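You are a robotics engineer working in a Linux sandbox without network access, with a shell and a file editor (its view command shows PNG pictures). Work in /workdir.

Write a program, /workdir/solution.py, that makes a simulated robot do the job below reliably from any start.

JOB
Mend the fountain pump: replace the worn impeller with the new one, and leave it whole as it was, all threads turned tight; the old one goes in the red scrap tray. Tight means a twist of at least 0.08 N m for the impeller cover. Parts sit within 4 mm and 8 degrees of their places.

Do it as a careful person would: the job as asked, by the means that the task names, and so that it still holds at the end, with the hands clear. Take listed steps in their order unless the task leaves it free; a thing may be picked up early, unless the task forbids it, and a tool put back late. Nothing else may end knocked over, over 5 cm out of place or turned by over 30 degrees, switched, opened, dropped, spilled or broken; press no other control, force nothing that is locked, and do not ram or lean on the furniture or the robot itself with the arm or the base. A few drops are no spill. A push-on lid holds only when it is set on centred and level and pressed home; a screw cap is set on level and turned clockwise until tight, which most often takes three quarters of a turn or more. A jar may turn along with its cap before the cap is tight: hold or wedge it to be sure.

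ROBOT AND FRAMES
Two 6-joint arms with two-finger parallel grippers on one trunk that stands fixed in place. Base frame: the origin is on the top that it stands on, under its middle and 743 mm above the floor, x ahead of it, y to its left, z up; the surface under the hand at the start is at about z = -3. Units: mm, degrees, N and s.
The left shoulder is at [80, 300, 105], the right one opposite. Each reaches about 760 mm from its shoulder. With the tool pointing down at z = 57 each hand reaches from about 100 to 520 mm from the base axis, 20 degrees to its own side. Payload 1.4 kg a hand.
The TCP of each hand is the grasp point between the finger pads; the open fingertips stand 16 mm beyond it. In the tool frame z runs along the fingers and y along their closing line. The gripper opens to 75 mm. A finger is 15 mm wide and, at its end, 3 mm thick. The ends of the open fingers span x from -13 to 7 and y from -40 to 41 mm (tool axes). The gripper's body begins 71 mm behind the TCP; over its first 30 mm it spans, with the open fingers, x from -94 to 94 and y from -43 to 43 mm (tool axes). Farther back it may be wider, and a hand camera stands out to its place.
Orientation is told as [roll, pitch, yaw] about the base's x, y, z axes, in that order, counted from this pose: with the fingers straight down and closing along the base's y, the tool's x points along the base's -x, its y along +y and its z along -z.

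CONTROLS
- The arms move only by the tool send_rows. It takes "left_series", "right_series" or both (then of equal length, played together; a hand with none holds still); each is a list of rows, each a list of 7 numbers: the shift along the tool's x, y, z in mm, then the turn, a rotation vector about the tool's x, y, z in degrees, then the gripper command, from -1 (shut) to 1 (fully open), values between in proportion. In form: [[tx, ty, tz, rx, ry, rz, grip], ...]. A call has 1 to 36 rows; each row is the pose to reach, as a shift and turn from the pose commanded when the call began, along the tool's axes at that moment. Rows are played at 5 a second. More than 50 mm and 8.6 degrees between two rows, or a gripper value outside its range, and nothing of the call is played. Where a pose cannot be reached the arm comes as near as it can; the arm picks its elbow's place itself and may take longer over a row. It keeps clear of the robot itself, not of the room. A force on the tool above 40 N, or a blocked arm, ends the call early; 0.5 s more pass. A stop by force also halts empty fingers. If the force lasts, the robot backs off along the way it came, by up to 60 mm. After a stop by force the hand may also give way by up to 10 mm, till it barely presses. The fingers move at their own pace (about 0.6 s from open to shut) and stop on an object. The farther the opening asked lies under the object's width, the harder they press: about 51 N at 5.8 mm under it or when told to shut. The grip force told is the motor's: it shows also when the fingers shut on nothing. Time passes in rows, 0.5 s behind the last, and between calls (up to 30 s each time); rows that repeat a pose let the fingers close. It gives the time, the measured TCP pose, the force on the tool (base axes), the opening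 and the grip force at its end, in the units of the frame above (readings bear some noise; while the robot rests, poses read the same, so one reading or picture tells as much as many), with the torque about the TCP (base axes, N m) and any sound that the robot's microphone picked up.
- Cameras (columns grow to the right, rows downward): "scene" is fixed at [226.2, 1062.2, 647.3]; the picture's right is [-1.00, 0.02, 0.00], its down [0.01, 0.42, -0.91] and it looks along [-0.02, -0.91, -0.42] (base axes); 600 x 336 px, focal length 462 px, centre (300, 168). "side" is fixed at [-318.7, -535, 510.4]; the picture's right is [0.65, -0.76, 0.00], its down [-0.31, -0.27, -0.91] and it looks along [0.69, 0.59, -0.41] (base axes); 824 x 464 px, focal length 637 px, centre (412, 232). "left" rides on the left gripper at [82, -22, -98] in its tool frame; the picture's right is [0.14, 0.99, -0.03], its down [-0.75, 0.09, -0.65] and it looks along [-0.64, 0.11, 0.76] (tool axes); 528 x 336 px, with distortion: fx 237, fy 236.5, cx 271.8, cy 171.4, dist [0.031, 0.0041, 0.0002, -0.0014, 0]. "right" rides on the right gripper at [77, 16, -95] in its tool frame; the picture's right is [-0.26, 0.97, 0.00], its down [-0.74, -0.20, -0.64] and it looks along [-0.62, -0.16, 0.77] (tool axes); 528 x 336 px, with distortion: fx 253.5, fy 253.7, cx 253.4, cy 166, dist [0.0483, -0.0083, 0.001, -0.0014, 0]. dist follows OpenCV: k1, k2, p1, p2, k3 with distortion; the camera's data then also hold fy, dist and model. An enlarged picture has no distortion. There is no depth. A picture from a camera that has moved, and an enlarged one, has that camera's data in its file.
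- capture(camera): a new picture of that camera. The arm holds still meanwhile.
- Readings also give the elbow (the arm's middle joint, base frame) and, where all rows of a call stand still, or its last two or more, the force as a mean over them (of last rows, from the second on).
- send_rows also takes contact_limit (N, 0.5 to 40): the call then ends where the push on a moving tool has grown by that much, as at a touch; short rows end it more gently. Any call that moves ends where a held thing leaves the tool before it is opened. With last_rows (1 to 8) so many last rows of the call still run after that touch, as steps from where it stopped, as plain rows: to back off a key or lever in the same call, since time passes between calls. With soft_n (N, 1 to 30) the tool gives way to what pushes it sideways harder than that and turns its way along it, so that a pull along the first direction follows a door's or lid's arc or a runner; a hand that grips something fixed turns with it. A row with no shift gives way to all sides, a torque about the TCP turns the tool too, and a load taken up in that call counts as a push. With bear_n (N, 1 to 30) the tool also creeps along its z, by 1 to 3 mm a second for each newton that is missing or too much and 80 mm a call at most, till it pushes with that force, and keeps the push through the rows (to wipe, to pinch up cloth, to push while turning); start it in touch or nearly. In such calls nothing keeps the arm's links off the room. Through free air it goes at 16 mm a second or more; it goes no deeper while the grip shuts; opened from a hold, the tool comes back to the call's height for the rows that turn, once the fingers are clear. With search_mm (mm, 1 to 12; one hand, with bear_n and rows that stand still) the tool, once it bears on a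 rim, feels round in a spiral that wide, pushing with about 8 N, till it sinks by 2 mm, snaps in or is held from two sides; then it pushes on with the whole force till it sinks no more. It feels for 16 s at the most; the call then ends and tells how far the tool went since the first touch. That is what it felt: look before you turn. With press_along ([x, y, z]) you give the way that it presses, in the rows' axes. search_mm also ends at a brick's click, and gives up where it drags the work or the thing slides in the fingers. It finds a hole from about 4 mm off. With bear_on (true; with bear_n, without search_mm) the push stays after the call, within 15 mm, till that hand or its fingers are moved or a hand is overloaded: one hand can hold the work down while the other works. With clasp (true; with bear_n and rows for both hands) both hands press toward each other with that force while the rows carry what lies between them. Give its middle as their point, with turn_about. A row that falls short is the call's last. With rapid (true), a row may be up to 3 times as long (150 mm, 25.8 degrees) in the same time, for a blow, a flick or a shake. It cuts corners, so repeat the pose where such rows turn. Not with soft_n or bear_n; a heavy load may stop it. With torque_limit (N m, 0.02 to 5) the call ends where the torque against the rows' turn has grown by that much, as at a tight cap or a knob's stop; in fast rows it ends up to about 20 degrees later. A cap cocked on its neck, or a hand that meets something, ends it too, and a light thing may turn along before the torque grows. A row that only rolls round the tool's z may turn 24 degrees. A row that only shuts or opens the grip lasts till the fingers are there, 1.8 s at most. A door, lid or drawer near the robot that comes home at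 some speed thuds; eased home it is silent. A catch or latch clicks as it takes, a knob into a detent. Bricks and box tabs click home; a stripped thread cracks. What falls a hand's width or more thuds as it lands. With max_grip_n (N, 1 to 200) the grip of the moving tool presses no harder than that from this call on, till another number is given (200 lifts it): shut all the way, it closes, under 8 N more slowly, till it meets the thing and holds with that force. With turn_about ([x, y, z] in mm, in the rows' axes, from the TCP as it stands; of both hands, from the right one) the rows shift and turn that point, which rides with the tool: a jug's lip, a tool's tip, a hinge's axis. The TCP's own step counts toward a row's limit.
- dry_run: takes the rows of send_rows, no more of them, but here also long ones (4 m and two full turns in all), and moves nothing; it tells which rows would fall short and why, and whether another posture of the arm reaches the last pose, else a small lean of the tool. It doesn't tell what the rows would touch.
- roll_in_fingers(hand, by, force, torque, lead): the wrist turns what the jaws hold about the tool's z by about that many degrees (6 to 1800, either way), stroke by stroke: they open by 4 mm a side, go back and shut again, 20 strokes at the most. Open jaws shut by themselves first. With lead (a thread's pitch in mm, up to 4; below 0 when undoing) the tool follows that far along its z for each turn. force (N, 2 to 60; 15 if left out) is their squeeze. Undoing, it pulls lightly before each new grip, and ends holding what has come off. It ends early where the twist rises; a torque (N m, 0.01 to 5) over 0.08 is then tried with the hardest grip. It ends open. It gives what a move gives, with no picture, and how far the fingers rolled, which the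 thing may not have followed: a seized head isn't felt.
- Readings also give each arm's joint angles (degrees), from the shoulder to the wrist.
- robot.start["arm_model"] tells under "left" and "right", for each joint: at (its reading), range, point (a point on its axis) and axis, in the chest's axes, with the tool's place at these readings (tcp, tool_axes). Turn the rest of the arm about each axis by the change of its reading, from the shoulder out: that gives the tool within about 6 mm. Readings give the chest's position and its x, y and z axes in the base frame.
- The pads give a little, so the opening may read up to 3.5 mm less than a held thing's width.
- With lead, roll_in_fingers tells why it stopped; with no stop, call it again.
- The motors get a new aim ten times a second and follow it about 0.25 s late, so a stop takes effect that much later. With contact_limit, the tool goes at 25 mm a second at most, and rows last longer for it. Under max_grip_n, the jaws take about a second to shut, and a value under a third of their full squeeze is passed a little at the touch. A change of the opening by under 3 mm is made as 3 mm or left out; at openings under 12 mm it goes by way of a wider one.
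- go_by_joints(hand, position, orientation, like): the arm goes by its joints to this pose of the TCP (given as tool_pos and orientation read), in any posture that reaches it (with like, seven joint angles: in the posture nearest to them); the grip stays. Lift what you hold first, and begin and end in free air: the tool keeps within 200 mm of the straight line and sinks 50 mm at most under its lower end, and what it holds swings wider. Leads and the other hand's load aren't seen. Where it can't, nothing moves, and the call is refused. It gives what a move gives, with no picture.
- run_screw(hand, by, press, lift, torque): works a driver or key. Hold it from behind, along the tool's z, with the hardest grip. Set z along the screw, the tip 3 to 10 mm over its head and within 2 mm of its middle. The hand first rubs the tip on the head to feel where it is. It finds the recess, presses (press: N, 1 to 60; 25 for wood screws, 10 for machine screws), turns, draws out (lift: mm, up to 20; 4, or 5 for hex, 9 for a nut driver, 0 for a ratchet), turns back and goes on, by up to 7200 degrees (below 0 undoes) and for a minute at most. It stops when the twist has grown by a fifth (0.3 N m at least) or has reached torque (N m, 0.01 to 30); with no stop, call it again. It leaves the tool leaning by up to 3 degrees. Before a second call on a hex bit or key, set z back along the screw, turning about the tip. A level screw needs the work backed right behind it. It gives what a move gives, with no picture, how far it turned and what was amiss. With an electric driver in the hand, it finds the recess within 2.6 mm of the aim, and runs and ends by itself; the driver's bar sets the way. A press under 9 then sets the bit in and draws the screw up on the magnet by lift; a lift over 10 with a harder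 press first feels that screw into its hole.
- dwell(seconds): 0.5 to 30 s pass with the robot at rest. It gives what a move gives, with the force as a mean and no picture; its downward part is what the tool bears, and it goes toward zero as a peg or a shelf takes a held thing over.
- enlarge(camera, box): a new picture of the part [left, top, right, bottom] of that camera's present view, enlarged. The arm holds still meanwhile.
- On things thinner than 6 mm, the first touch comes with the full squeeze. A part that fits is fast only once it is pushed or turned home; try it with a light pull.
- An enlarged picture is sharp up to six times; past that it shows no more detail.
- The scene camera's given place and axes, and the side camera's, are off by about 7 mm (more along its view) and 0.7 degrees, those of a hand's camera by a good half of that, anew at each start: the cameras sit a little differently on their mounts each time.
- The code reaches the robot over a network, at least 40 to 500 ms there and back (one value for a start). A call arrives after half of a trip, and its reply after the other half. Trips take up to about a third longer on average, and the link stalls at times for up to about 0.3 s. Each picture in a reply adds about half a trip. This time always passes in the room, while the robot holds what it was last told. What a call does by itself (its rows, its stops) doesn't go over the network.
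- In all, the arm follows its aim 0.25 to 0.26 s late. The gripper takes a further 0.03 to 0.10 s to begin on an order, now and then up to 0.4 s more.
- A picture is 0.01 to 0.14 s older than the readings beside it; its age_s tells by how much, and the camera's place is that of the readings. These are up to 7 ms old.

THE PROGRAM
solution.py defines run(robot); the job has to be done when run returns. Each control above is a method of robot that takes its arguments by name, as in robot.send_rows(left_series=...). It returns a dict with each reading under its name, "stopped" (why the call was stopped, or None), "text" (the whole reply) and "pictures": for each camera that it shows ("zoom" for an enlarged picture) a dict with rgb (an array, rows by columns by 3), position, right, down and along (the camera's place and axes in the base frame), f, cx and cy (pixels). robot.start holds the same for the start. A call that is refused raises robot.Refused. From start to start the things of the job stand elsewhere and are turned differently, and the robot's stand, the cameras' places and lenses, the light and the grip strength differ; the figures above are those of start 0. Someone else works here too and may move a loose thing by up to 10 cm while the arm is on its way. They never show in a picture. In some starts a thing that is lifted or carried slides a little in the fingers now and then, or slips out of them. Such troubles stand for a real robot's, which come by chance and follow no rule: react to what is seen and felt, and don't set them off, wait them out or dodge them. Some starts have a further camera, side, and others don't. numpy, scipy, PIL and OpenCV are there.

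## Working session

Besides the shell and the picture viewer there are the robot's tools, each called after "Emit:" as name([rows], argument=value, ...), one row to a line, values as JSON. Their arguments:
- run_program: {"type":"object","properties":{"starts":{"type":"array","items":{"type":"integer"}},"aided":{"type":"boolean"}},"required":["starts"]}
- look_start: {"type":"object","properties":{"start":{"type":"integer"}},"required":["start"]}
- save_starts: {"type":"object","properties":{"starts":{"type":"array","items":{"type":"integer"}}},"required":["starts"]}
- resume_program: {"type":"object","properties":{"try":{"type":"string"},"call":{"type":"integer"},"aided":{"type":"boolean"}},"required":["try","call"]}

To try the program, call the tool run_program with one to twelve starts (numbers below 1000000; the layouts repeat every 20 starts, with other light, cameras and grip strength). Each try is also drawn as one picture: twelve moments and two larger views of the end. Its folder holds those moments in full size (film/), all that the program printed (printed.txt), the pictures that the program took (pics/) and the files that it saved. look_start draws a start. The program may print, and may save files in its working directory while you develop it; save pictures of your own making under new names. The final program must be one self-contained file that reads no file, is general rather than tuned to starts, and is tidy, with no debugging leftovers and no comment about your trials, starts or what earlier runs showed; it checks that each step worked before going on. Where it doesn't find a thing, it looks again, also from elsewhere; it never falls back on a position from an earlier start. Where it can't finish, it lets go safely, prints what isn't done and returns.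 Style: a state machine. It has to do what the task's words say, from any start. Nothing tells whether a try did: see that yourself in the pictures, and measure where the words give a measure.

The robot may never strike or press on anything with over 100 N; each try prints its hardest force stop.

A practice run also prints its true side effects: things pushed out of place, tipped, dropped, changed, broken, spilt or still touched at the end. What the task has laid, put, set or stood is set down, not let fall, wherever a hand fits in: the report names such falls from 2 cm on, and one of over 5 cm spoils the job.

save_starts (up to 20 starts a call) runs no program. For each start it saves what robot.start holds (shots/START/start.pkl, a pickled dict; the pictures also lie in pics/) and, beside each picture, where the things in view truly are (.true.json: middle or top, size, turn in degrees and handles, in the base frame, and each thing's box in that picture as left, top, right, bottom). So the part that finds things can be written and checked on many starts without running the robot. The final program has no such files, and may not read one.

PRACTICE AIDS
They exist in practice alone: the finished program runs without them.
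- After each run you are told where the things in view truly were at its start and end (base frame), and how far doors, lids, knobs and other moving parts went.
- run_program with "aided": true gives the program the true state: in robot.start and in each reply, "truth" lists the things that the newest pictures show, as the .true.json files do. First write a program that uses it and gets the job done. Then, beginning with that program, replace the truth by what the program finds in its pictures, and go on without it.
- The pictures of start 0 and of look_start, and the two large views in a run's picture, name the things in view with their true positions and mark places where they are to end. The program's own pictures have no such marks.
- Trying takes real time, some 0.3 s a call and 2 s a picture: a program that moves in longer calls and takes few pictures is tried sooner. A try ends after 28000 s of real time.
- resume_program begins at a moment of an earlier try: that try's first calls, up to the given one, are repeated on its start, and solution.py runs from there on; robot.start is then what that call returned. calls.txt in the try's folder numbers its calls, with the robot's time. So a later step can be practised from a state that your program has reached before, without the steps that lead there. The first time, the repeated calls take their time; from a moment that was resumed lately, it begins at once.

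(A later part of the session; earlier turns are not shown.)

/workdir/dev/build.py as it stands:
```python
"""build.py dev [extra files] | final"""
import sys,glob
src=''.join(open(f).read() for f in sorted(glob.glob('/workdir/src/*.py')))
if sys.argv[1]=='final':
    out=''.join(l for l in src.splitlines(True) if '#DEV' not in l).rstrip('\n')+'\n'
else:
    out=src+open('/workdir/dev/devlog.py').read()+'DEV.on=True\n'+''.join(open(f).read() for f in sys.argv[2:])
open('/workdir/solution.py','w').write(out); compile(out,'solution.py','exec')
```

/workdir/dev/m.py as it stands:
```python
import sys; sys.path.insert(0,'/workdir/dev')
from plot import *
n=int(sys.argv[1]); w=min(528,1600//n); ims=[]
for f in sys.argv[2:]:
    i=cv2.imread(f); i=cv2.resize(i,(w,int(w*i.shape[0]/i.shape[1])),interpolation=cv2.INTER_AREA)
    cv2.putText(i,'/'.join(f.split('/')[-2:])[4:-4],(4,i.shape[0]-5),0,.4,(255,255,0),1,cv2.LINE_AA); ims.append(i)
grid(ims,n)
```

```bash
cd /workdir && cat src/h_hand.py
```

```text
# ------------------------------------------------------------------- hands

LEANS = (15, 20, 25, 30, 35)
YAWS = (0, 20, -20, 40, -40, 65, -65, 90, -90)


class Hand:
    """An arm with its camera, and what it can do with one part."""

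    def __init__(self, link, side, bench):
        self.arm = Arm(link, side, bench)
        self.eye = Eye(self.arm)
        self.bench = bench
        self.calibrated = False
        self.part = None    # what the fingers hold
        self.grasp = None   # its pose in the tool's frame
        self.fumbles = 0    # grips in a row that have failed

    @property
    def held(self):
        return self.arm.pose @ self.grasp

    def distance(self, point):
        return norm((point - self.arm.foot)[:2])

    # -- moving

    def body(self, opening):
        """Points, in the tool's frame, all over the fingers, gripper, camera and held part."""
        fingers = [np.vstack(np.linspace(c[:-4], c[4:], 5)) for c in finger_corners(opening)]
        points = [*fingers, box_corners((-94, -70, -45), range(-80, 81, 20), (-70,)),
                  box_corners((20, 45, 70, 100), (-38, 0, 38), (-80,)),
                  box_corners((-78, -10), (-34, 34), (-130, -170, -210))]
        if self.part:
            points.append(self.grasp.at(self.part.hull))
        return np.vstack(points)

    def is_free(self, pose, skip=()):
        """Whether the arm reaches a pose, and the hand could open there without touching a thing."""
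        points = pose.at(self.body(self.gape(self.part)))
        return self.bench.clearance(points, [TRAY, *skip], -np.inf) > 5 and self.arm.solve(pose) is not None

    def lifted(self, pose, height):
        """Joint angles that raise a pose by a height, leaning the hand outward if it has to."""
        sideways = np.cross(unit((pose.p - self.arm.foot) * [1, 1, 0]), UP)
        for lean in range(0, 50, 8):
            q = self.arm.solve(Pose(pose.p + max(height, 0) * UP, turn(lean * sideways) @ pose.R), margin=1)
            if q is not None:
                return q
        return None

    def travel(self, goal):
        """Go to a pose by the lowest way that stays well clear of the things."""
        arm, body = self.arm, self.body(self.arm.opening)
        ends, last = (arm.pose, goal), arm.solve(goal, margin=1)
        if last is None:
            raise Setback(f"the {arm.side} hand cannot reach {goal.p.round()}")
        gaps = [arm.clearance(q, body) for q in (arm.joints, last)]
        best, most = None, -12
        for level in range(85 if norm((goal.p - ends[0].p)[:2]) > 90 else 10, 220, 25):
            up, down = ([self.lifted(end, height) for height in np.arange(level - end.at(body)[:, 2].min(), 0, -40)]
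                        for end in ends)
            stops = [q for q in (arm.joints, *up[::-1], *down, last) if q is not None]
            path = [q for a, b in zip(stops, stops[1:]) for q in np.linspace(a, b, 2 + int(abs(b - a).max() / 4.5))[1:]]
            needs = [min(22, *(gap + 0.2 * norm(pose.p - end.p) for gap, end in zip(gaps, ends)))
                     for pose in map(arm.forward, path)]
            spare = min(arm.clearance(q, body) - need for q, need in zip(path, needs))
            if spare > most:
                best, most = path, spare
            if spare > -3:
                break
        if best is None:
            raise Setback(f"the {arm.side} hand has no clear way to {goal.p.round()}")
        arm.follow(best)

    def lookout(self, bearing, reach, height, lean):
        """A pose some degrees round toward the other arm, or None."""
        point = self.arm.foot + turn(-np.sign(self.arm.foot[1]) * bearing * UP) @ [reach, 0, height]
        poses = (self.arm.stance(point, lean + more) for more in range(0, 30, 5))
        return next((pose for pose in poses if self.arm.solve(pose) is not None), None)

    def rest(self, bearing=-5):
        goal = self.lookout(bearing, 200, 195, 20)
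        if norm(goal.p - self.arm.pose.p) > 30:
            self.travel(goal)

    # -- looking

    def screens(self, part, hand):
        held = [(self.part.shape, hand @ self.grasp)] if self.part not in (None, part) else []
        return self.bench.screens(part) + held

    def share_seen(self, part, place, pose):
        """How much of a part the camera has in view from a pose of the hand."""
        view = self.eye.placed(self.eye.lens, pose, self.screens(part, pose))
        points, pixels, _, _ = view.edges(part.shape, place, part.shape.width / 6)
        return (view.contains(pixels, 8) & ~view.blind(points)).mean()

    def vantage(self, part, place, distance, leans=(15, 25, 35, 45), yaws=(0, 30, -30, 60, -60), gap=15):
        """A pose from which the camera sees a part well, or None."""
        centre, body = place.at([0, 0, part.height / 2]), self.body(self.arm.opening)
        best, most = None, 0.45
        for yaw, lean, (slant, aside) in product(yaws, leans, ((24, 0), (20, 0.35), (20, -0.35))):
            sight = unit(np.array([-np.tan(np.radians(slant)), aside, 1]))
            R = self.arm.stance(centre, lean, yaw).R
            pose = Pose(centre - R @ (self.eye.lens.camera.p * [1, 0, 1] + distance * sight), R)
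            seen = self.share_seen(part, place, pose)
            room = min(self.bench.clearance(pose.at(body)), pose.at(body)[:, 2].min() - COVER.height)
            if seen > most and room > gap and self.arm.solve(pose) is not None:
                best, most = pose, seen + 0.1
        return best

    def face(self, part, place=None, distances=(160, 200, 250, 320)):
        """Go to where the camera sees a part, from the first of the distances that has such a place."""
        for distance in np.array(distances) + 1.3 * part.radius:
            pose = self.vantage(part, place or self.bench.places[part], distance)
            if pose:
                return self.travel(pose)
        raise Setback(f"the {self.arm.side} hand has no view of the {part.name}")

    def close_up(self, part, place, slack):
        radius = np.hypot(part.radius, part.height / 2) + slack
        return self.eye.look(place.at([0, 0, part.height / 2]), max(radius, 28), self.screens(part, self.arm.pose))

    def measure(self, part, guess, reach, tilt=0.4, rise=2.0):
        return self.close_up(part, guess, reach + 2 * rise).locate(part.shape, guess, reach, tilt, rise)

    def sight(self, part, reach):
        """Look for a part close to where it was, tipped a little if need be; returns the fit if it is there."""
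        place = self.bench.places[part]
        seated = part in self.bench.stack and part is not COVER
        fit = self.measure(part, place, reach, 0.4 if place.tilt < 1 else 3, 0.5 if seated else 2)
        if fit.quality < SURE and self.bench.is_loose(part):
            tipped = self.measure(part, place, reach + 6, 8)
            if tipped.quality > max(SURE, fit.quality + 0.08):
                fit = tipped
        if fit.quality < FOUND:
            return None
        self.bench.note(part, fit.pose)
        return fit

    def right_way_round(self, part, fit):
        """The better of a lying part's fit and its fit end for end."""
        reverse = fit.pose.turned(turn(180 * UP), fit.pose.at([0, 0, part.height / 2]))
        fit = best_of([fit, self.measure(part, reverse, 10, 3)])
        self.bench.note(part, fit.pose)
        return fit

    def candidates(self, part, fallen):
        """Fits of a part at the likeliest places in all that the camera sees now."""
        screens = self.screens(part, self.arm.pose)
        view = self.eye.look(screens=screens)
        dev_view(view, "search")  #DEV
        reach, tilt, rise = (7, 1, 4) if self.calibrated else (15, 4, 14)
        for attitudes, tiles in product(part.attitudes(fallen), self.bench.surfaces(part, fallen)):
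            guesses = [guess for guess in view.scan(part.shape, attitudes, tiles)
                       if not self.bench.rules_out(part, guess)]
            for point in spaced(map(part.footing, guesses), min(part.radius + 10, 60), 4 if len(tiles) > 9 else 2):
                close = self.eye.look(point + part.height / 2 * UP, part.radius + 55, screens)
                dev_view(close, "close")  #DEV
                fits = [close.locate(part.shape, guess, reach, tilt if guess.upright else 5, rise)
                        for guess in close.scan(part.shape, attitudes, point[None])[:2 + len(attitudes) // 8]]
                yield best_of(fit for fit in fits if not self.bench.rules_out(part, fit.pose))

    def spot(self, part, fallen):
        """Look for a part in all that the camera sees now; returns the best fit if it is there."""
        least, fits = {TRAY: FOUND, BARE_COVER: SURE + 0.1}.get(part, SURE), []
        for fit in filter(None, self.candidates(part, fallen)):
            if fit.quality > (PLAIN if self.bench.is_loose(part) else least):
                return fit
            fits.append(fit)
        if fallen and fits and best_of(fits).quality < least:
            fits.append(self.measure(part, best_of(fits).pose, 16, tilt=8))
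        return best_of(fit for fit in fits if fit.quality > least)

    def sees_hold(self):
        """See how the part lies in the fingers, where it may have slid down. Returns whether it was made out."""
        part, held = self.part, self.held
        if self.arm.opening < 5:
            raise Setback(f"the {part.name} has slipped out of the fingers")
        if part.squash:
            return True     # out of round, it cannot be measured
        fit = self.measure(part, held, 4, 1.5, 1)
        if fit.quality < SURE:
            view = self.close_up(part, held.shifted(-12 * UP), 22)
            fit = best_of([fit, *(view.locate(part.shape, held.shifted(-drop * UP), 10, 4, 3)
                                  for drop in range(0, 33, 8))])
            fit = best_of([fit, view.locate(part.shape, fit.pose, 8, 8, 2)])
        if fit.quality > FOUND:
            self.grasp = self.arm.pose.inverse @ fit.pose
        return fit.quality > FOUND

    def check_hold(self):
        if not self.sees_hold():
            raise Setback(f"the {self.part.name} is not in the fingers as it should be")

    def check_firm_hold(self):
        self.check_hold()
        if self.grasp.inverse.at(TIP)[2] > self.part.hold + self.part.radius / 4 + 2:
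            raise Setback(f"the {self.part.name} has slid in the fingers")

    def calibrate(self):
        """Learn how the arm and camera lie off their readings, from views of the fitted cage."""
        cage, fingers = self.bench.places[CAGE], self.eye.find_fingers()
        views = []

        def take_in(snap, q, *doubt):
            hand = self.arm.forward(q + self.arm.offsets)
            fit = self.eye.placed(snap, hand).locate(CAGE.shape, cage, *doubt)
            return [(q, (hand @ self.eye.mount).inverse @ fit.pose.raised(45))] * int(fit.quality > FOUND)

        sightings = []
        for lean, yaw, nearest in ((20, 0, 300), (15, 0, 190), (15, 55, 180), (5, 100, 175),
                                   (15, -55, 180), (5, -100, 175), (30, 0, 175), (35, 0, 290)):
            poses = (self.vantage(CAGE, cage, distance, (lean, lean + 8, lean + 16), (yaw, 0.6 * yaw),
                                  gap=12 if sightings else 40) for distance in range(nearest, 330, 20))
            pose = next(filter(None, poses), None)
            if pose is None:
                continue
            self.travel(pose)
            snap = self.eye.snap(self.arm.pose.inverse.at(cage.at([0, 0, 35])), 60 if sightings else 85)
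            views.append((snap, self.arm.read_joints()))
            sightings += take_in(*views[-1], *((16, 4, 8) if sightings else (40, 4, 12)))
            if sightings:
                self.eye.calibrate(sightings, fingers, cage.at([0, 0, 45]))
        sightings = [sighting for view in views for sighting in take_in(*view, 8, 3, 5)]
        self.calibrated = len(sightings) >= max(3, len(views) - 2) and fingers is not None
        if self.calibrated:
            self.eye.calibrate(sightings, fingers, cage.at([0, 0, 45]))

    # -- gripping

    def gape(self, part):
        return min(2 * part.radius + 22, Arm.WIDEST)

    def plan_grip(self, part, lift, then, turns=None):
        """The hand's pose for a grip on an upright part, from which it can rise by lift and reach other places.

        turns are the headings that the fingers may close along; any will do if there are none.
        """
        arm, place = self.arm, self.bench.places[part]
        point, body = place.at([0, 0, part.hold]), self.body(self.gape(part))
        yaws = YAWS if turns is None else sorted(
            (wrap(angle - 90 - heading(point - arm.foot), 180) for angle in turns), key=abs)
        skip = [part, *self.bench.stack[1:]] if self.bench.on_shaft(place) else [part]
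        widest = 2 if self.bench.on_shaft(place) else 12
        ways = [*product((widest, 0), yaws, LEANS), *product((0, -5), yaws, (*LEANS, 8, 0, -8, -16, -24))]
        for gap, yaw, lean in ways:
            pose = arm.stance(point, lean, yaw)
            stops = [[pose.shifted(height * UP)] for height in (-5, max(lift + 12, self.headroom(part, pose)))]
            stops += [[arm.stance(other + part.hold * UP, lean, angle) for angle in YAWS] for other in then]
            if (self.bench.clearance(pose.at(body), skip, floor=-np.inf) > gap
                    and all(any(arm.solve(way) is not None for way in stop) for stop in stops)):
                return pose
        return None

    def plan_turn(self, part, spots, tilts, gap=4):
        """A grip on a fallen part, a spot for it, and the hand's turn that leaves it there at one of the tilts.

        Where it is left lying, it lies so that a grip from its top, which can stand it up, is open.
        """
        arm, place = self.arm, self.bench.places[part]
        body = self.body(self.gape(part))
        body = body[body[:, 2] < TIP[2] - 1]

        def works(pose, floor=0):
            skip = [part, TRAY] if self.bench.in_tray(pose.at(TIP) * [1, 1, 0]) else [part]
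            return (pose.tilt > 125 and self.bench.clearance(pose.at(body), skip, floor + 2 - gap) > gap
                    and all(arm.solve(pose.shifted(height * UP)) is not None for height in (60, -8)))

        def grips(angles):
            turns = (turn([0, -angle, 0]) @ turn(UP * half) @ FINGERS_DOWN for angle in angles for half in (0, 180))
            return [Pose(part.waist * UP - R @ (TIP - 5 * UP), R) for R in turns]

        footing = part.footing(place)
        bearings = range(0, 360, 30) if place.tilt > 160 else [heading(place.axis)]
        rests = [part.resting(place.tilt, bearing).shifted(footing) for bearing in bearings]
        starts, steep, plans = [], grips([55]), []
        for roll in (0, 14, -14, 28, -28):
            for grip in grips(range(0, 181, 5)):
                poses = sorted((rest.spun(roll) @ grip for rest in rests), key=lambda pose: -pose.axis[0])
                starts += [(pose, grip) for pose in poses if works(pose, min(0, footing[2]))][:1]
            if starts:
                break
        for tilt, away, spot in product(tilts, sorted(range(-180, 180, 15), key=abs), spots):
            bearing = heading(arm.foot - spot) + away
            end, lying = (part.resting(angle, bearing).shifted(spot) for angle in (tilt, part.lying))
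            ways = [(pose, end @ grip) for pose, grip in starts if works(end @ grip)]
            if ways:
                first, last = max(ways, key=lambda way: min(pose.tilt for pose in way))
                plans.append((first, spot, last.R))
                if part is WORN or abs(tilt - 90) > 60 or any(works(lying @ grip) for grip in steep):
                    return plans[-1]
        return (gap and self.plan_turn(part, spots, tilts, gap=0)) or next(iter(plans), None)

    def plan_shove(self, part):
        """The ends of a push with the shut fingers that takes a hemmed-in part out into the open, or None."""
        place, body = self.bench.places[part], self.body(0)
        floor = part.footing(place)[2]
        middle = np.r_[place.at([0, 0, part.height / 2])[:2], floor + 6]
        hull = place.at(part.hull)

        def rooms(way):
            return np.array([self.bench.clearance(hull + far * way, [part], -np.inf) for far in range(0, 121, 20)])

        ways = [turn(UP * angle)[0] for angle in range(0, 360, 10)]
        ways = [way for way in ways if rooms(way)[1:5].min() > min(rooms(way)[0] - 3, 8) and floor < DECK / 2]
        for way in sorted(ways, key=lambda way: -np.minimum(rooms(way), 80).sum()):
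            behind = ((middle - hull) @ way).max() + 12
            for more, yaw, lean in product((0, 15), YAWS, (15, 0, 30, -12)):
                first = self.arm.stance(middle - (behind + more) * way, lean, yaw)
                poses = [first.shifted(far * way) for far in np.linspace(0, more + 70, 4)]
                gaps = [self.bench.clearance(pose.at(body), [] if pose is poses[0] else [part], floor)
                        for pose in poses]
                if min(gaps) > 2 and all(self.arm.solve(pose.shifted(height * UP)) is not None
                                         for pose in poses for height in (0, 80)):
                    return first, poses[-1]
        return None

    def shove(self, part, first, last):
        self.arm.open(4)
        self.travel(first.shifted(self.headroom(part, first) * UP))
        self.arm.line(first, step=8)
        self.arm.line(last, step=2.5, free=False)
        self.bench.note(part, self.bench.places[part].shifted(55 * unit(last.p - first.p)))
        self.arm.line(self.arm.pose.shifted(self.headroom(part, last) * UP), step=8)

    def headroom(self, part, pose):
        """How far the hand has to rise from a pose for its fingers to be clear of a part."""
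        return part.span(self.bench.places[part])[1] + 17 - pose.at(TIP)[2]

    def seize(self, part, pose):
        """Bring the open fingers round a part, at the pose planned for it, and shut them.

        A part that was missed from here before, and then seen at the same place again, is only hidden.
        """
        places, waist = self.bench.places, part.waist * UP
        offset = pose.at(TIP) - places[part].at(waist)
        self.arm.open(self.gape(part))
        self.travel(pose.shifted(self.headroom(part, pose) * UP))
        for height in (7, 0):
            if not self.sight(part, 6) and not self.bench.failures_at(places[part]):
                raise Setback(f"the {part.name} is no longer where it was")
            point = places[part].at(waist) + offset + height * UP
            if height:
                self.arm.line(Pose(point - pose.R @ TIP, pose.R), step=8)
            self.arm.settle(TIP, point, across=0.9, height=3 if height else 1.3)
        self.close_on(part)

    def close_on(self, part):
        before = self.arm.pose
        self.arm.shut(part.squeeze)
        dev_log("  shut on", part.name, self.arm.opening, "hand moved", self.arm.pose.p - before.p)  #DEV
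        if not -4.5 - part.squash < self.arm.opening - 2 * part.radius < 1.5:
            self.fumbles += 1
            raise Setback(f"the fingers did not close on the {part.name}")
        self.fumbles = 0
        grasp = before.inverse @ self.bench.places[part]
        self.part, self.grasp = part, grasp.shifted(-grasp.at(part.waist * UP) * [0, 1, 0])

    def comes_up(self, height):
        """Whether the held part follows a light pull."""
        before = self.arm.pose
        self.arm.line(before.shifted(height * UP), step=3, free=False)
        risen = self.arm.pose.p[2] - before.p[2]
        dev_log("  pull", height, risen)  #DEV
        self.arm.ease()
        return risen > 0.6 * height

    def lift(self, height):
        """Take the held part straight up, pulling harder if it sits tight."""
        goal = self.arm.pose.shifted(height * UP)
        for force in (0, 7, 15):
            self.arm.line(goal, step=5, force=force * UP, free=False)
            if self.arm.pose.p[2] > goal.p[2] - 9:
                self.bench.take(self.part)
                self.arm.ease()
                return self.check_hold()
        raise Setback(f"the {self.part.name} does not come up")

    # -- setting down

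    def resting(self, point, R):
        """The hand's pose, turned by R, that rests the held part on a point."""
        return Pose(point - self.part.footing(Pose(np.zeros(3), R) @ self.grasp), R)

    def carrying(self, point, yaw=0):
        """The hand's pose, at a yaw, that stands the held part upright on a point."""
        R = swing(self.held.axis, UP) @ self.arm.pose.R
        return self.resting(point, turn(UP * (heading(point - self.arm.foot) + yaw + 90 - heading(R[:, 1]))) @ R)

    def fitting(self, point):
        """The same at the pump, with the part turned as it was there, as far as the arm allows."""
        seat = self.bench.seat(self.part)
        off = wrap(heading((self.carrying(point) @ self.grasp).inverse.R @ seat.R[:, 0]), self.part.shape.period or 360)
        ends = seat.p - 10 * UP, self.bench.mouth(self.part) + 25 * UP
        yaws = (yaw for yaw in np.linspace(np.clip(off, -40, 40), 0, 5)
                if all(self.is_free(self.carrying(end, yaw), self.bench.stack) for end in ends))
        return self.carrying(point, next(yaws, 0))

    def lower(self, goal, most):
        """Go straight down to a pose, pushing harder, up to most, where the held part drags.

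        Returns whether the hand got there or the part snapped in.
        """
        force = 0
        for _ in range(30):
            left = self.arm.pose.p[2] - goal.p[2]
            if left < 0 or "snap" in self.arm.line(goal.shifted((left - 6) * UP), step=2.5,
                                                   force=-force * UP, free=False):
                return True
            dev_log("   lower", force, self.arm.pose.p - goal.p, "F", self.arm.reading("wrist_force"), level=2)  #DEV
            if self.arm.pose.p[2] - goal.p[2] > left - 2 - force / 10:
                if force >= most:
                    break
                force = min(most, 2 * force + 3, force + 6)
        return False

    def release(self):
        """Let go of the part where it rests, and rise clear of it."""
        part = self.part
        self.arm.ease()
        self.bench.note(part, self.held)
        self.part = None
        self.arm.open(self.gape(part))
        above = self.arm.pose.shifted(self.headroom(part, self.arm.pose) * UP)
        if self.arm.solve(above) is None:
            above = self.arm.stance(above.at(TIP), self.lean + 5)
        self.arm.line(above, step=8)

    def landings(self, point, R=None):
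        """The hand's poses that rest the held part on a point: turned by R, or else upright, or else anyhow."""
        if R is not None:
            return [self.resting(point, R)]
        stances = [self.arm.stance(point, lean, yaw) for yaw in YAWS[::3] for lean in (20, 35, 45, 5, -10)]
        return [self.carrying(point, yaw) for yaw in YAWS] + [self.resting(point, stance.R) for stance in stances]

    def best_landing(self, point, R=None):
        """The number of the first of these that the hand has room for, or None."""
        ends = zip(self.landings(point - 8 * UP, R), self.landings(point + 50 * UP, R))
        return next((number for number, poses in enumerate(ends) if all(map(self.is_free, poses))), None)

    def set_down(self, point, R=None):
        """Rest the held part on a level surface and let go of it."""
        choice = self.best_landing(point, R) or 0
        self.travel(self.landings(point + 30 * UP, R)[choice])
        self.sees_hold()
        self.arm.line(self.landings(point + 8 * UP, R)[choice], step=8)
        self.lower(self.landings(point - 25 * UP, R)[choice], 2)
        dev_log("  down", self.part.footing(self.held) - point)  #DEV
        if self.part.footing(self.held)[2] > point[2] + 9:
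            raise Setback(f"the {self.part.name} does not get down to its place")
        self.release()

    def spots(self, part, *others):
        """Places where this hand has room to set a part down, within reach of the other hands too."""
        body = self.body(self.gape(part))
        spots = self.bench.free_spots(part, [hand.arm.foot for hand in (self, *others)])
        poses = (self.arm.stance(spot + part.hold * UP, LEANS[0]) for spot in spots)
        return spaced((spot for spot, pose in zip(spots, poses)
                       if self.bench.clearance(pose.at(body), [part], floor=-np.inf) > 15), 45, 6)

    def bareness(self, spot):
        """The share of the table round a spot that the camera shows bare."""
        self.face(PATCH, Pose(spot))
        view = self.eye.look(screens=self.screens(PATCH, self.arm.pose))
        dev_view(view, "spot")  #DEV
        points, pixels, _, _ = view.edges(PATCH.shape, Pose(spot), 4)
        u, v = np.rint(pixels[view.contains(pixels) & ~view.blind(points)]).astype(int).T
        dev_log("  spot", spot, view.bare_map[v, u].mean())  #DEV
        return view.bare_map[v, u].mean()

    def park(self, *others):
        """Set the held part down on a bare piece of the table, where the other hands reach it too."""
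        spots = self.spots(self.part, *others)
        standing = [spot for spot in spots if self.best_landing(spot) in range(len(YAWS))]
        best, most = None, 0.7
        for spot in standing or sorted(spots, key=lambda spot: self.best_landing(spot) is None):
            bareness = self.bareness(spot)
            if bareness > most:
                best, most = spot, bareness
            if most > 0.93:
                break
        if best is None:
            raise Setback(f"there is no bare place for the {self.part.name}")
        self.set_down(best)

    def withdraw(self):
        """Stop pushing and get clear of the work. A part that is well onto the shaft is left on it."""
        arm, part = self.arm, self.part
        if part:
            self.bench.take(part)
        arm.ease()
        if not part or arm.opening < 5:
            self.part = None
            if arm.grip < 0:
                arm.open(arm.opening + 22)
        elif self.bench.on_shaft(self.held) and self.held.p[2] < DECK + part.mouth - 8:
            self.release()

    # -- working at the pump

    def thread(self, miss):
        """Start the held part onto the pump, aiming off the axis by miss. Returns whether it went on."""
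        arm, part = self.arm, self.part
        self.check_firm_hold()
        arm.line(self.fitting(self.bench.mouth(part) + 7 * UP), step=6)
        for _ in range(2):
            self.check_hold()
            any(self.sight(other, 4) for other in self.bench.stack[:0:-1][:2])
            mouth = self.bench.mouth(part) + miss
            arm.settle(self.grasp.p, mouth + 5 * UP, across=0.35 + part.radius / 70, height=2.0)
        dev_log("  over mouth", self.held.p - mouth, np.degrees(self.held.axis[:2]))  #DEV
        dev_snap(self, "over")  #DEV
        q = arm.joints
        stroke = np.eye(6)[1] * (mouth[2] - 7 - self.held.p[2]) / arm.chain.slopes(q, self.grasp.p)[1][2, 1]
        arm.follow(list(np.linspace(q, q + stroke, 6)[1:]), free=False)
        self.lower(self.carrying(np.r_[self.held.p[:2], mouth[2] - 9], self.yaw), 14)
        arm.ease()
        self.check_hold()
        dev_log("  threaded", self.held.p - mouth, np.degrees(self.held.axis[:2]))  #DEV
        return self.held.p[2] < mouth[2] - 4.5 and norm((self.held.p - mouth + miss)[:2]) < 4

    def press_home(self):
        """Lower the held part along the shaft and press it onto its seat. Returns whether it snapped in."""
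        seat = self.carrying(self.bench.seat(self.part).p, self.yaw)
        if not self.lower(seat.shifted(7 * UP), 21):
            raise Setback(f"the {self.part.name} sticks on its way down")
        snapped = self.lower(seat.shifted(-40 * UP), self.part.push)
        self.arm.ease()
        self.check_hold()
        dev_log("  pressed", snapped, self.held.p - self.bench.seat(self.part).p, np.degrees(self.held.axis[:2]))  #DEV
        return snapped

    @property
    def lean(self):
        """How far the hand is tipped from pointing straight down."""
        return 180 - self.arm.pose.tilt

    @property
    def yaw(self):
        """How far the hand is turned about the upright from pointing outward."""
        pose = self.arm.pose
        return wrap(heading(pose.R[:, 1]) - 90 - heading(pose.at(TIP) - self.arm.foot))

    def twist(self, by, force):
        """Turn the held cover along its thread, bearing down with a force. Returns the twist felt, in N m."""
        axis = np.r_[self.bench.seat(COVER).p[:2], self.held.p[2]]
        yaw = self.yaw
        path = self.arm.path([self.carrying(axis + UP * angle * LEAD / 360, yaw + angle)
                              for angle in np.linspace(0, by, 3 + int(abs(by) / 7))[1:]])
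        self.arm.follow(path, force=-force * UP, free=False)
        felt = (np.sign(path[-1] - path[0]) * (path[-1] - self.arm.joints) * Arm.STIFFNESS)[5]
        dev_log("   twist", round(yaw), by, felt, self.held.p - self.bench.seat(COVER).p, "M", self.arm.reading("wrist_torque")[2], level=2)  #DEV
        return felt

    def regrip(self, yaw):
        """Let go of the cover, turn the hand round it to a yaw and grip it again."""
        arm, cover = self.arm, self.part
        arm.ease()
        self.bench.places[cover] = self.held.levelled
        self.part = None
        arm.open()
        point = self.bench.seat(cover).at([0, 0, cover.hold + 5])
        yaws = np.linspace(self.yaw, yaw, 3 + int(abs(yaw - self.yaw) / 7))
        arm.follow(arm.path([arm.stance(point, LEANS[0], angle) for angle in yaws]))
        fit = self.sight(cover, 5)
        if not fit:
            raise Setback(f"the {cover.name} is no longer where it was")
        self.bench.places[cover] = fit.pose.levelled
        arm.settle(TIP, fit.pose.at([0, 0, cover.hold]), across=0.9, height=2)
        self.close_on(cover)
```

```bash
cd /workdir && python3 dev/build.py final && cp solution.py /tmp/final_047.py && rm -rf /tmp/src_047 && cp -r src /tmp/src_047 && awk 'length>120' solution.py; grep -n -i "dev\b\|dev_\|truth\|open(" solution.py | head; python3 -c "import solution; print('ok')"; python3 -m pyflakes solution.py 2>&1 | head; wc -l solution.py
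```

```text
810:    def open(self, opening=WIDEST):
1320:        self.arm.open(4)
1338:        self.arm.open(self.gape(part))
1421:        self.arm.open(self.gape(part))
1490:                arm.open(arm.opening + 22)
1551:        arm.open()
ok
python3.13: No module named pyflakes
1910 solution.py
```

Emit:
run_program(starts=[159,152,141,146,144,143,149,140,147,153,156,157])

```text
start 159: the program ran to its end; ended at 1212 s after 582 calls; force stops 0; side effects: none; picture: runs/047_start159/film.png
truly, at the start (base frame, mm): new impeller middle [220.0, 137.0, 20.0], turned 12.0 degrees; foam ring middle [232.0, -48.0, 109.0], turned -81.0 degrees; impeller cover middle [232.0, -48.0, 90.0], turned -81.0 degrees; strainer cage middle [232.0, -48.0, 96.0], turned -81.0 degrees; red scrap tray top [263.0, -363.0, -1.0], turned -105.0 degrees; scrap tray middle [263.0, -363.0, 9.0], turned -105.0 degrees; pump motor middle [237.0, -83.0, 43.0], turned -81.0 degrees; pump leaflet middle [493.0, 9.0, 127.0], turned -78.0 degrees
truly, at the end (base frame, mm): foam ring middle [231.0, -48.0, 109.0], turned -81.0 degrees; impeller cover middle [231.0, -48.0, 90.0], turned -81.0 degrees; strainer cage middle [231.0, -48.0, 96.0], turned -82.0 degrees; worn impeller middle [258.0, -365.0, 24.0], turned -112.0 degrees; red scrap tray top [263.0, -363.0, -1.0], turned -105.0 degrees; scrap tray middle [263.0, -363.0, 9.0], turned -105.0 degrees; pump motor middle [237.0, -83.0, 43.0], turned -80.0 degrees; pump leaflet middle [493.0, 9.0, 127.0], turned -78.0 degrees
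grip: the new impeller is no longer where it was
The pump is mended.

start 152: the program ran to its end; ended at 1146 s after 574 calls; force stops 0; side effects: none; picture: runs/047_start152/film.png
truly, at the start (base frame, mm): new impeller middle [433.0, 155.0, 22.0], turned -67.0 degrees; foam ring middle [320.0, 144.0, 111.0], turned -95.0 degrees; impeller cover middle [320.0, 144.0, 92.0], turned -95.0 degrees; strainer cage middle [320.0, 144.0, 98.0], turned -95.0 degrees; red scrap tray top [306.0, -149.0, 1.0], turned -92.0 degrees; scrap tray middle [306.0, -149.0, 11.0], turned -92.0 degrees; pump motor middle [317.0, 108.0, 45.0], turned -95.0 degrees; pump leaflet middle [660.0, 211.0, 130.0], turned -101.0 degrees
truly, at the end (base frame, mm): new impeller middle [320.0, 144.0, 54.0], turned -35.0 degrees; foam ring middle [320.0, 144.0, 111.0], turned -98.0 degrees; impeller cover middle [319.0, 144.0, 92.0], turned -98.0 degrees; strainer cage middle [319.0, 144.0, 98.0], turned -95.0 degrees; worn impeller middle [313.0, -134.0, 14.0], turned -163.0 degrees; red scrap tray top [306.0, -149.0, 1.0], turned -92.0 degrees; scrap tray middle [306.0, -149.0, 11.0], turned -92.0 degrees; pump motor middle [317.0, 109.0, 45.0], turned -94.0 degrees; pump leaflet middle [660.0, 211.0, 130.0], turned -101.0 degrees
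The pump is mended.

start 141: the program ran to its end; ended at 900 s after 505 calls; force stops 0; side effects: none; picture: runs/047_start141/film.png
truly, at the start (base frame, mm): new impeller middle [253.0, 265.0, 22.0], turned 5.0 degrees; foam ring middle [266.0, -62.0, 111.0], turned -86.0 degrees; impeller cover middle [266.0, -62.0, 92.0], turned -86.0 degrees; strainer cage middle [266.0, -62.0, 98.0], turned -86.0 degrees; red scrap tray top [275.0, -361.0, 1.0], turned -95.0 degrees; scrap tray middle [275.0, -361.0, 11.0], turned -95.0 degrees; pump motor middle [268.0, -98.0, 45.0], turned -86.0 degrees; pump leaflet middle [554.0, 24.0, 130.0], turned -108.0 degrees
truly, at the end (base frame, mm): new impeller middle [266.0, -62.0, 54.0], turned -90.0 degrees; foam ring middle [266.0, -62.0, 111.0], turned -82.0 degrees; impeller cover middle [266.0, -62.0, 92.0], turned -83.0 degrees; strainer cage middle [266.0, -62.0, 98.0], turned -87.0 degrees; worn impeller middle [274.0, -361.0, 26.0], turned -107.0 degrees; red scrap tray top [275.0, -361.0, 1.0], turned -95.0 degrees; scrap tray middle [275.0, -361.0, 11.0], turned -95.0 degrees; pump motor middle [268.0, -97.0, 45.0], turned -86.0 degrees; pump leaflet middle [554.0, 24.0, 130.0], turned -108.0 degrees
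The pump is mended.

start 146: the program ran to its end; ended at 866 s after 528 calls; force stops 0; side effects: none; picture: runs/047_start146/film.png
truly, at the start (base frame, mm): new impeller middle [118.0, 95.0, 21.0], turned -32.0 degrees; foam ring middle [229.0, -26.0, 110.0], turned -93.0 degrees; impeller cover middle [229.0, -26.0, 91.0], turned -93.0 degrees; strainer cage middle [229.0, -26.0, 97.0], turned -93.0 degrees; red scrap tray top [208.0, -336.0, 0.0], turned -77.0 degrees; scrap tray middle [208.0, -336.0, 10.0], turned -77.0 degrees; pump leaflet middle [488.0, 45.0, 129.0], turned -101.0 degrees; pump motor middle [227.0, -62.0, 45.0], turned -93.0 degrees
truly, at the end (base frame, mm): new impeller middle [229.0, -26.0, 53.0], turned -32.0 degrees; foam ring middle [229.0, -27.0, 110.0], turned -95.0 degrees; impeller cover middle [229.0, -26.0, 91.0], turned -96.0 degrees; strainer cage middle [229.0, -26.0, 97.0], turned -96.0 degrees; worn impeller middle [214.0, -336.0, 25.0], turned -146.0 degrees; red scrap tray top [208.0, -336.0, 0.0], turned -77.0 degrees; scrap tray middle [208.0, -336.0, 10.0], turned -77.0 degrees; pump motor middle [227.0, -62.0, 45.0], turned -93.0 degrees; pump leaflet middle [488.0, 45.0, 129.0], turned -101.0 degrees
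The pump is mended.

start 144: the program ran to its end; ended at 974 s after 499 calls; force stops 0; side effects: none; picture: runs/047_start144/film.png
truly, at the start (base frame, mm): new impeller middle [252.0, 349.0, 20.0], turned -149.0 degrees; foam ring middle [278.0, 79.0, 109.0], turned -94.0 degrees; impeller cover middle [278.0, 79.0, 90.0], turned -94.0 degrees; strainer cage middle [278.0, 79.0, 96.0], turned -94.0 degrees; scrap tray middle [271.0, -234.0, 9.0], turned -98.0 degrees; pump leaflet middle [587.0, 169.0, 127.0], turned -102.0 degrees; pump motor middle [275.0, 44.0, 43.0], turned -94.0 degrees
truly, at the end (base frame, mm): new impeller middle [277.0, 79.0, 52.0], turned 86.0 degrees; foam ring middle [278.0, 79.0, 109.0], turned -99.0 degrees; impeller cover middle [277.0, 79.0, 90.0], turned -96.0 degrees; strainer cage middle [277.0, 79.0, 96.0], turned -93.0 degrees; worn impeller middle [275.0, -233.0, 24.0], turned 167.0 degrees; red scrap tray top [271.0, -234.0, -1.0], turned -98.0 degrees; scrap tray middle [271.0, -234.0, 9.0], turned -98.0 degrees; pump motor middle [275.0, 44.0, 43.0], turned -94.0 degrees; pump leaflet middle [587.0, 169.0, 127.0], turned -102.0 degrees
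The pump is mended.

start 143: the program ran to its end; ended at 1070 s after 574 calls; force stops 0; side effects: none; picture: runs/047_start143/film.png
truly, at the start (base frame, mm): new impeller middle [302.0, 209.0, 19.0], turned -76.0 degrees; foam ring middle [285.0, 37.0, 108.0], turned -81.0 degrees; impeller cover middle [285.0, 37.0, 89.0], turned -81.0 degrees; strainer cage middle [285.0, 37.0, 95.0], turned -81.0 degrees; scrap tray middle [299.0, -237.0, 8.0], turned -80.0 degrees; pump leaflet middle [577.0, 182.0, 127.0], turned -110.0 degrees; pump motor middle [290.0, 2.0, 43.0], turned -81.0 degrees
truly, at the end (base frame, mm): new impeller middle [285.0, 37.0, 51.0], turned -141.0 degrees; foam ring middle [285.0, 37.0, 108.0], turned -84.0 degrees; impeller cover middle [285.0, 37.0, 89.0], turned -84.0 degrees; strainer cage middle [285.0, 37.0, 95.0], turned -82.0 degrees; worn impeller middle [306.0, -235.0, 23.0], turned -76.0 degrees; scrap tray middle [299.0, -237.0, 8.0], turned -80.0 degrees; pump motor middle [290.0, 2.0, 43.0], turned -81.0 degrees; pump leaflet middle [577.0, 182.0, 127.0], turned -110.0 degrees
put_on: the left arm was stopped: stopped in row 13 (left hand): the held thing left the tool; the commanded pose is now the measured one
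The pump is mended.

start 149: the program ran to its end; ended at 876 s after 497 calls; force stops 0; side effects: none; picture: runs/047_start149/film.png
truly, at the start (base frame, mm): new impeller middle [162.0, 90.0, 25.0], turned 37.0 degrees; foam ring middle [303.0, 156.0, 114.0], turned -95.0 degrees; strainer cage middle [303.0, 156.0, 101.0], turned -95.0 degrees; red scrap tray top [289.0, -100.0, 4.0], turned -89.0 degrees; pump leaflet middle [598.0, 271.0, 132.0], turned -99.0 degrees; pump motor middle [300.0, 121.0, 48.0], turned -95.0 degrees; scrap tray middle [289.0, -100.0, 14.0], turned -89.0 degrees
truly, at the end (base frame, mm): new impeller middle [300.0, 157.0, 57.0], turned 77.0 degrees; foam ring middle [300.0, 158.0, 114.0], turned -103.0 degrees; impeller cover middle [301.0, 158.0, 95.0], turned -98.0 degrees; strainer cage middle [301.0, 158.0, 101.0], turned -88.0 degrees; worn impeller middle [292.0, -103.0, 29.0], turned -151.0 degrees; red scrap tray top [289.0, -100.0, 4.0], turned -89.0 degrees; pump motor middle [298.0, 122.0, 48.0], turned -93.0 degrees; scrap tray middle [289.0, -100.0, 14.0], turned -89.0 degrees; pump leaflet middle [598.0, 271.0, 132.0], turned -99.0 degrees
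The pump is mended.

start 140: the program ran to its end; ended at 1214 s after 585 calls; force stops 0; side effects: none; picture: runs/047_start140/film.png
truly, at the start (base frame, mm): new impeller middle [268.0, 194.0, 22.0], turned 147.0 degrees; foam ring middle [240.0, 30.0, 111.0], turned -91.0 degrees; impeller cover middle [240.0, 30.0, 92.0], turned -91.0 degrees; strainer cage middle [240.0, 30.0, 98.0], turned -91.0 degrees; scrap tray middle [264.0, -245.0, 11.0], turned -106.0 degrees; pump leaflet middle [541.0, 85.0, 130.0], turned -89.0 degrees; pump motor middle [240.0, -6.0, 45.0], turned -91.0 degrees
truly, at the end (base frame, mm): new impeller middle [240.0, 31.0, 54.0], turned 90.0 degrees; foam ring middle [240.0, 31.0, 111.0], turned -56.0 degrees; impeller cover middle [240.0, 31.0, 92.0], turned -63.0 degrees; strainer cage middle [240.0, 31.0, 98.0], turned -93.0 degrees; worn impeller middle [265.0, -246.0, 26.0], turned 172.0 degrees; scrap tray middle [264.0, -245.0, 11.0], turned -106.0 degrees; pump motor middle [240.0, -4.0, 45.0], turned -91.0 degrees; pump leaflet middle [541.0, 85.0, 130.0], turned -89.0 degrees
put_on: the left arm was stopped: stopped in row 11 (left hand): the held thing left the tool; the commanded pose is now the measured one
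The pump is mended.

start 147: the program ran to its end; ended at 842 s after 506 calls; force stops 0; side effects: none; picture: runs/047_start147/film.png
truly, at the start (base frame, mm): new impeller middle [335.0, 237.0, 23.0], turned -169.0 degrees; foam ring middle [269.0, 74.0, 112.0], turned -82.0 degrees; impeller cover middle [269.0, 74.0, 92.0], turned -82.0 degrees; strainer cage middle [269.0, 74.0, 98.0], turned -82.0 degrees; scrap tray middle [294.0, -201.0, 12.0], turned -102.0 degrees; pump motor middle [274.0, 38.0, 46.0], turned -82.0 degrees; pump leaflet middle [578.0, -9.0, 130.0], turned -95.0 degrees
truly, at the end (base frame, mm): new impeller middle [267.0, 76.0, 55.0], turned 160.0 degrees; foam ring middle [266.0, 76.0, 112.0], turned -86.0 degrees; impeller cover middle [267.0, 76.0, 92.0], turned -82.0 degrees; strainer cage middle [267.0, 76.0, 98.0], turned -78.0 degrees; worn impeller middle [290.0, -201.0, 27.0], turned -67.0 degrees; scrap tray middle [294.0, -201.0, 12.0], turned -102.0 degrees; pump motor middle [270.0, 40.0, 46.0], turned -85.0 degrees
The pump is mended.

start 153: the program ran to its end; ended at 861 s after 526 calls; force stops 0; side effects: none; picture: runs/047_start153/film.png
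truly, at the start (base frame, mm): new impeller middle [365.0, -68.0, 19.0], turned -173.0 degrees; foam ring middle [292.0, 50.0, 108.0], turned -98.0 degrees; impeller cover middle [292.0, 50.0, 88.0], turned -98.0 degrees; strainer cage middle [292.0, 50.0, 94.0], turned -98.0 degrees; red scrap tray top [298.0, -222.0, -2.0], turned -110.0 degrees; scrap tray middle [298.0, -222.0, 8.0], turned -110.0 degrees; pump motor middle [287.0, 15.0, 42.0], turned -98.0 degrees; pump leaflet middle [577.0, -32.0, 126.0], turned -88.0 degrees
truly, at the end (base frame, mm): new impeller middle [292.0, 50.0, 51.0], turned -97.0 degrees; foam ring middle [293.0, 49.0, 108.0], turned -102.0 degrees; impeller cover middle [292.0, 50.0, 88.0], turned -100.0 degrees; strainer cage middle [292.0, 50.0, 94.0], turned -100.0 degrees; worn impeller middle [300.0, -221.0, 23.0], turned 167.0 degrees; red scrap tray top [298.0, -222.0, -2.0], turned -110.0 degrees; scrap tray middle [298.0, -222.0, 8.0], turned -110.0 degrees; pump motor middle [287.0, 15.0, 42.0], turned -98.0 degrees; pump leaflet middle [577.0, -32.0, 126.0], turned -88.0 degrees
grip: the worn impeller is no longer where it was
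The pump is mended.

start 156: the program ran to its end; ended at 932 s after 498 calls; force stops 0; side effects: none; picture: runs/047_start156/film.png
truly, at the start (base frame, mm): new impeller middle [350.0, 14.0, 16.0], turned -102.0 degrees; foam ring middle [252.0, -55.0, 106.0], turned -85.0 degrees; impeller cover middle [252.0, -55.0, 86.0], turned -85.0 degrees; strainer cage middle [252.0, -55.0, 92.0], turned -85.0 degrees; red scrap tray top [259.0, -350.0, -5.0], turned -103.0 degrees; scrap tray middle [259.0, -350.0, 5.0], turned -103.0 degrees; pump leaflet middle [554.0, 76.0, 124.0], turned -94.0 degrees; pump motor middle [255.0, -90.0, 40.0], turned -85.0 degrees
truly, at the end (base frame, mm): new impeller middle [250.0, -54.0, 48.0], turned -84.0 degrees; foam ring middle [250.0, -55.0, 106.0], turned -88.0 degrees; impeller cover middle [250.0, -54.0, 86.0], turned -89.0 degrees; strainer cage middle [250.0, -54.0, 92.0], turned -78.0 degrees; worn impeller middle [264.0, -348.0, 20.0], turned -106.0 degrees; red scrap tray top [259.0, -350.0, -5.0], turned -103.0 degrees; scrap tray middle [259.0, -350.0, 5.0], turned -103.0 degrees; pump motor middle [253.0, -90.0, 40.0], turned -84.0 degrees; pump leaflet middle [554.0, 76.0, 124.0], turned -94.0 degrees
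The pump is mended.

start 157: the program ran to its end; ended at 941 s after 507 calls; force stops 0; side effects: none; picture: runs/047_start157/film.png
truly, at the start (base frame, mm): new impeller middle [237.0, 222.0, 25.0], turned -70.0 degrees; foam ring middle [245.0, 82.0, 114.0], turned -86.0 degrees; impeller cover middle [245.0, 82.0, 95.0], turned -86.0 degrees; strainer cage middle [245.0, 82.0, 101.0], turned -86.0 degrees; red scrap tray top [289.0, -247.0, 4.0], turned -100.0 degrees; scrap tray middle [289.0, -247.0, 14.0], turned -100.0 degrees; pump motor middle [248.0, 46.0, 48.0], turned -86.0 degrees; pump leaflet middle [540.0, 84.0, 132.0], turned -72.0 degrees
truly, at the end (base frame, mm): new impeller middle [245.0, 82.0, 57.0], turned -146.0 degrees; foam ring middle [245.0, 81.0, 114.0], turned -78.0 degrees; impeller cover middle [245.0, 82.0, 95.0], turned -82.0 degrees; strainer cage middle [245.0, 82.0, 101.0], turned -81.0 degrees; worn impeller middle [287.0, -251.0, 29.0], turned 161.0 degrees; red scrap tray top [289.0, -247.0, 4.0], turned -100.0 degrees; scrap tray middle [289.0, -247.0, 14.0], turned -100.0 degrees; pump motor middle [248.0, 46.0, 48.0], turned -86.0 degrees; pump leaflet middle [540.0, 84.0, 132.0], turned -72.0 degrees
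The pump is mended.
```

```bash
cd /workdir && cmp solution.py /tmp/final_047.py && echo same; cat dev/pc.py; for s in 159 152 140 143; do echo == $s; ls runs/047_start$s/pics | wc -l; head -3 runs/047_start$s/calls.txt | cut -c1-250; grep -n -i "left the tool\|thud\|snap\|pop\|crack" runs/047_start$s/calls.txt | cut -c1-200; done
```

```text
same
"""pc.py rundir ncols call.. : montage of the pictures of those calls"""
import sys,glob,subprocess
d=sys.argv[1]; calls=[int(l.split()[0]) for l in open(d+'/calls.txt') if 'enlarge' in l]
pics=sorted(glob.glob(d+'/pics/*_zoom.png'),key=lambda f:int(f.split('/')[-1].split('_')[0])); m=dict(zip(calls,pics)); print(len(calls),len(pics))
sel=[]
for a in sys.argv[3:]:
    lo,hi=(a.split('-')*2)[:2] if '-' in a else (a,a); sel+=[c for c in calls if int(lo)<=c<=int(hi)]
print([(c,m[c].split('/')[-1][:-9]) for c in sel]); subprocess.run(['python3','/workdir/dev/m.py',sys.argv[2]]+[m[c] for c in sel])
== 159
358
1 2.4 s send_rows
2 4.4 s send_rows
3 6.9 s send_rows
== 152
362
1 2.5 s send_rows
2 4.9 s send_rows
3 7.4 s send_rows
== 140
328
1 2.6 s send_rows
2 5.2 s send_rows
3 8.0 s send_rows
== 143
304
1 2.5 s send_rows
2 4.9 s send_rows
3 7.5 s send_rows
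```

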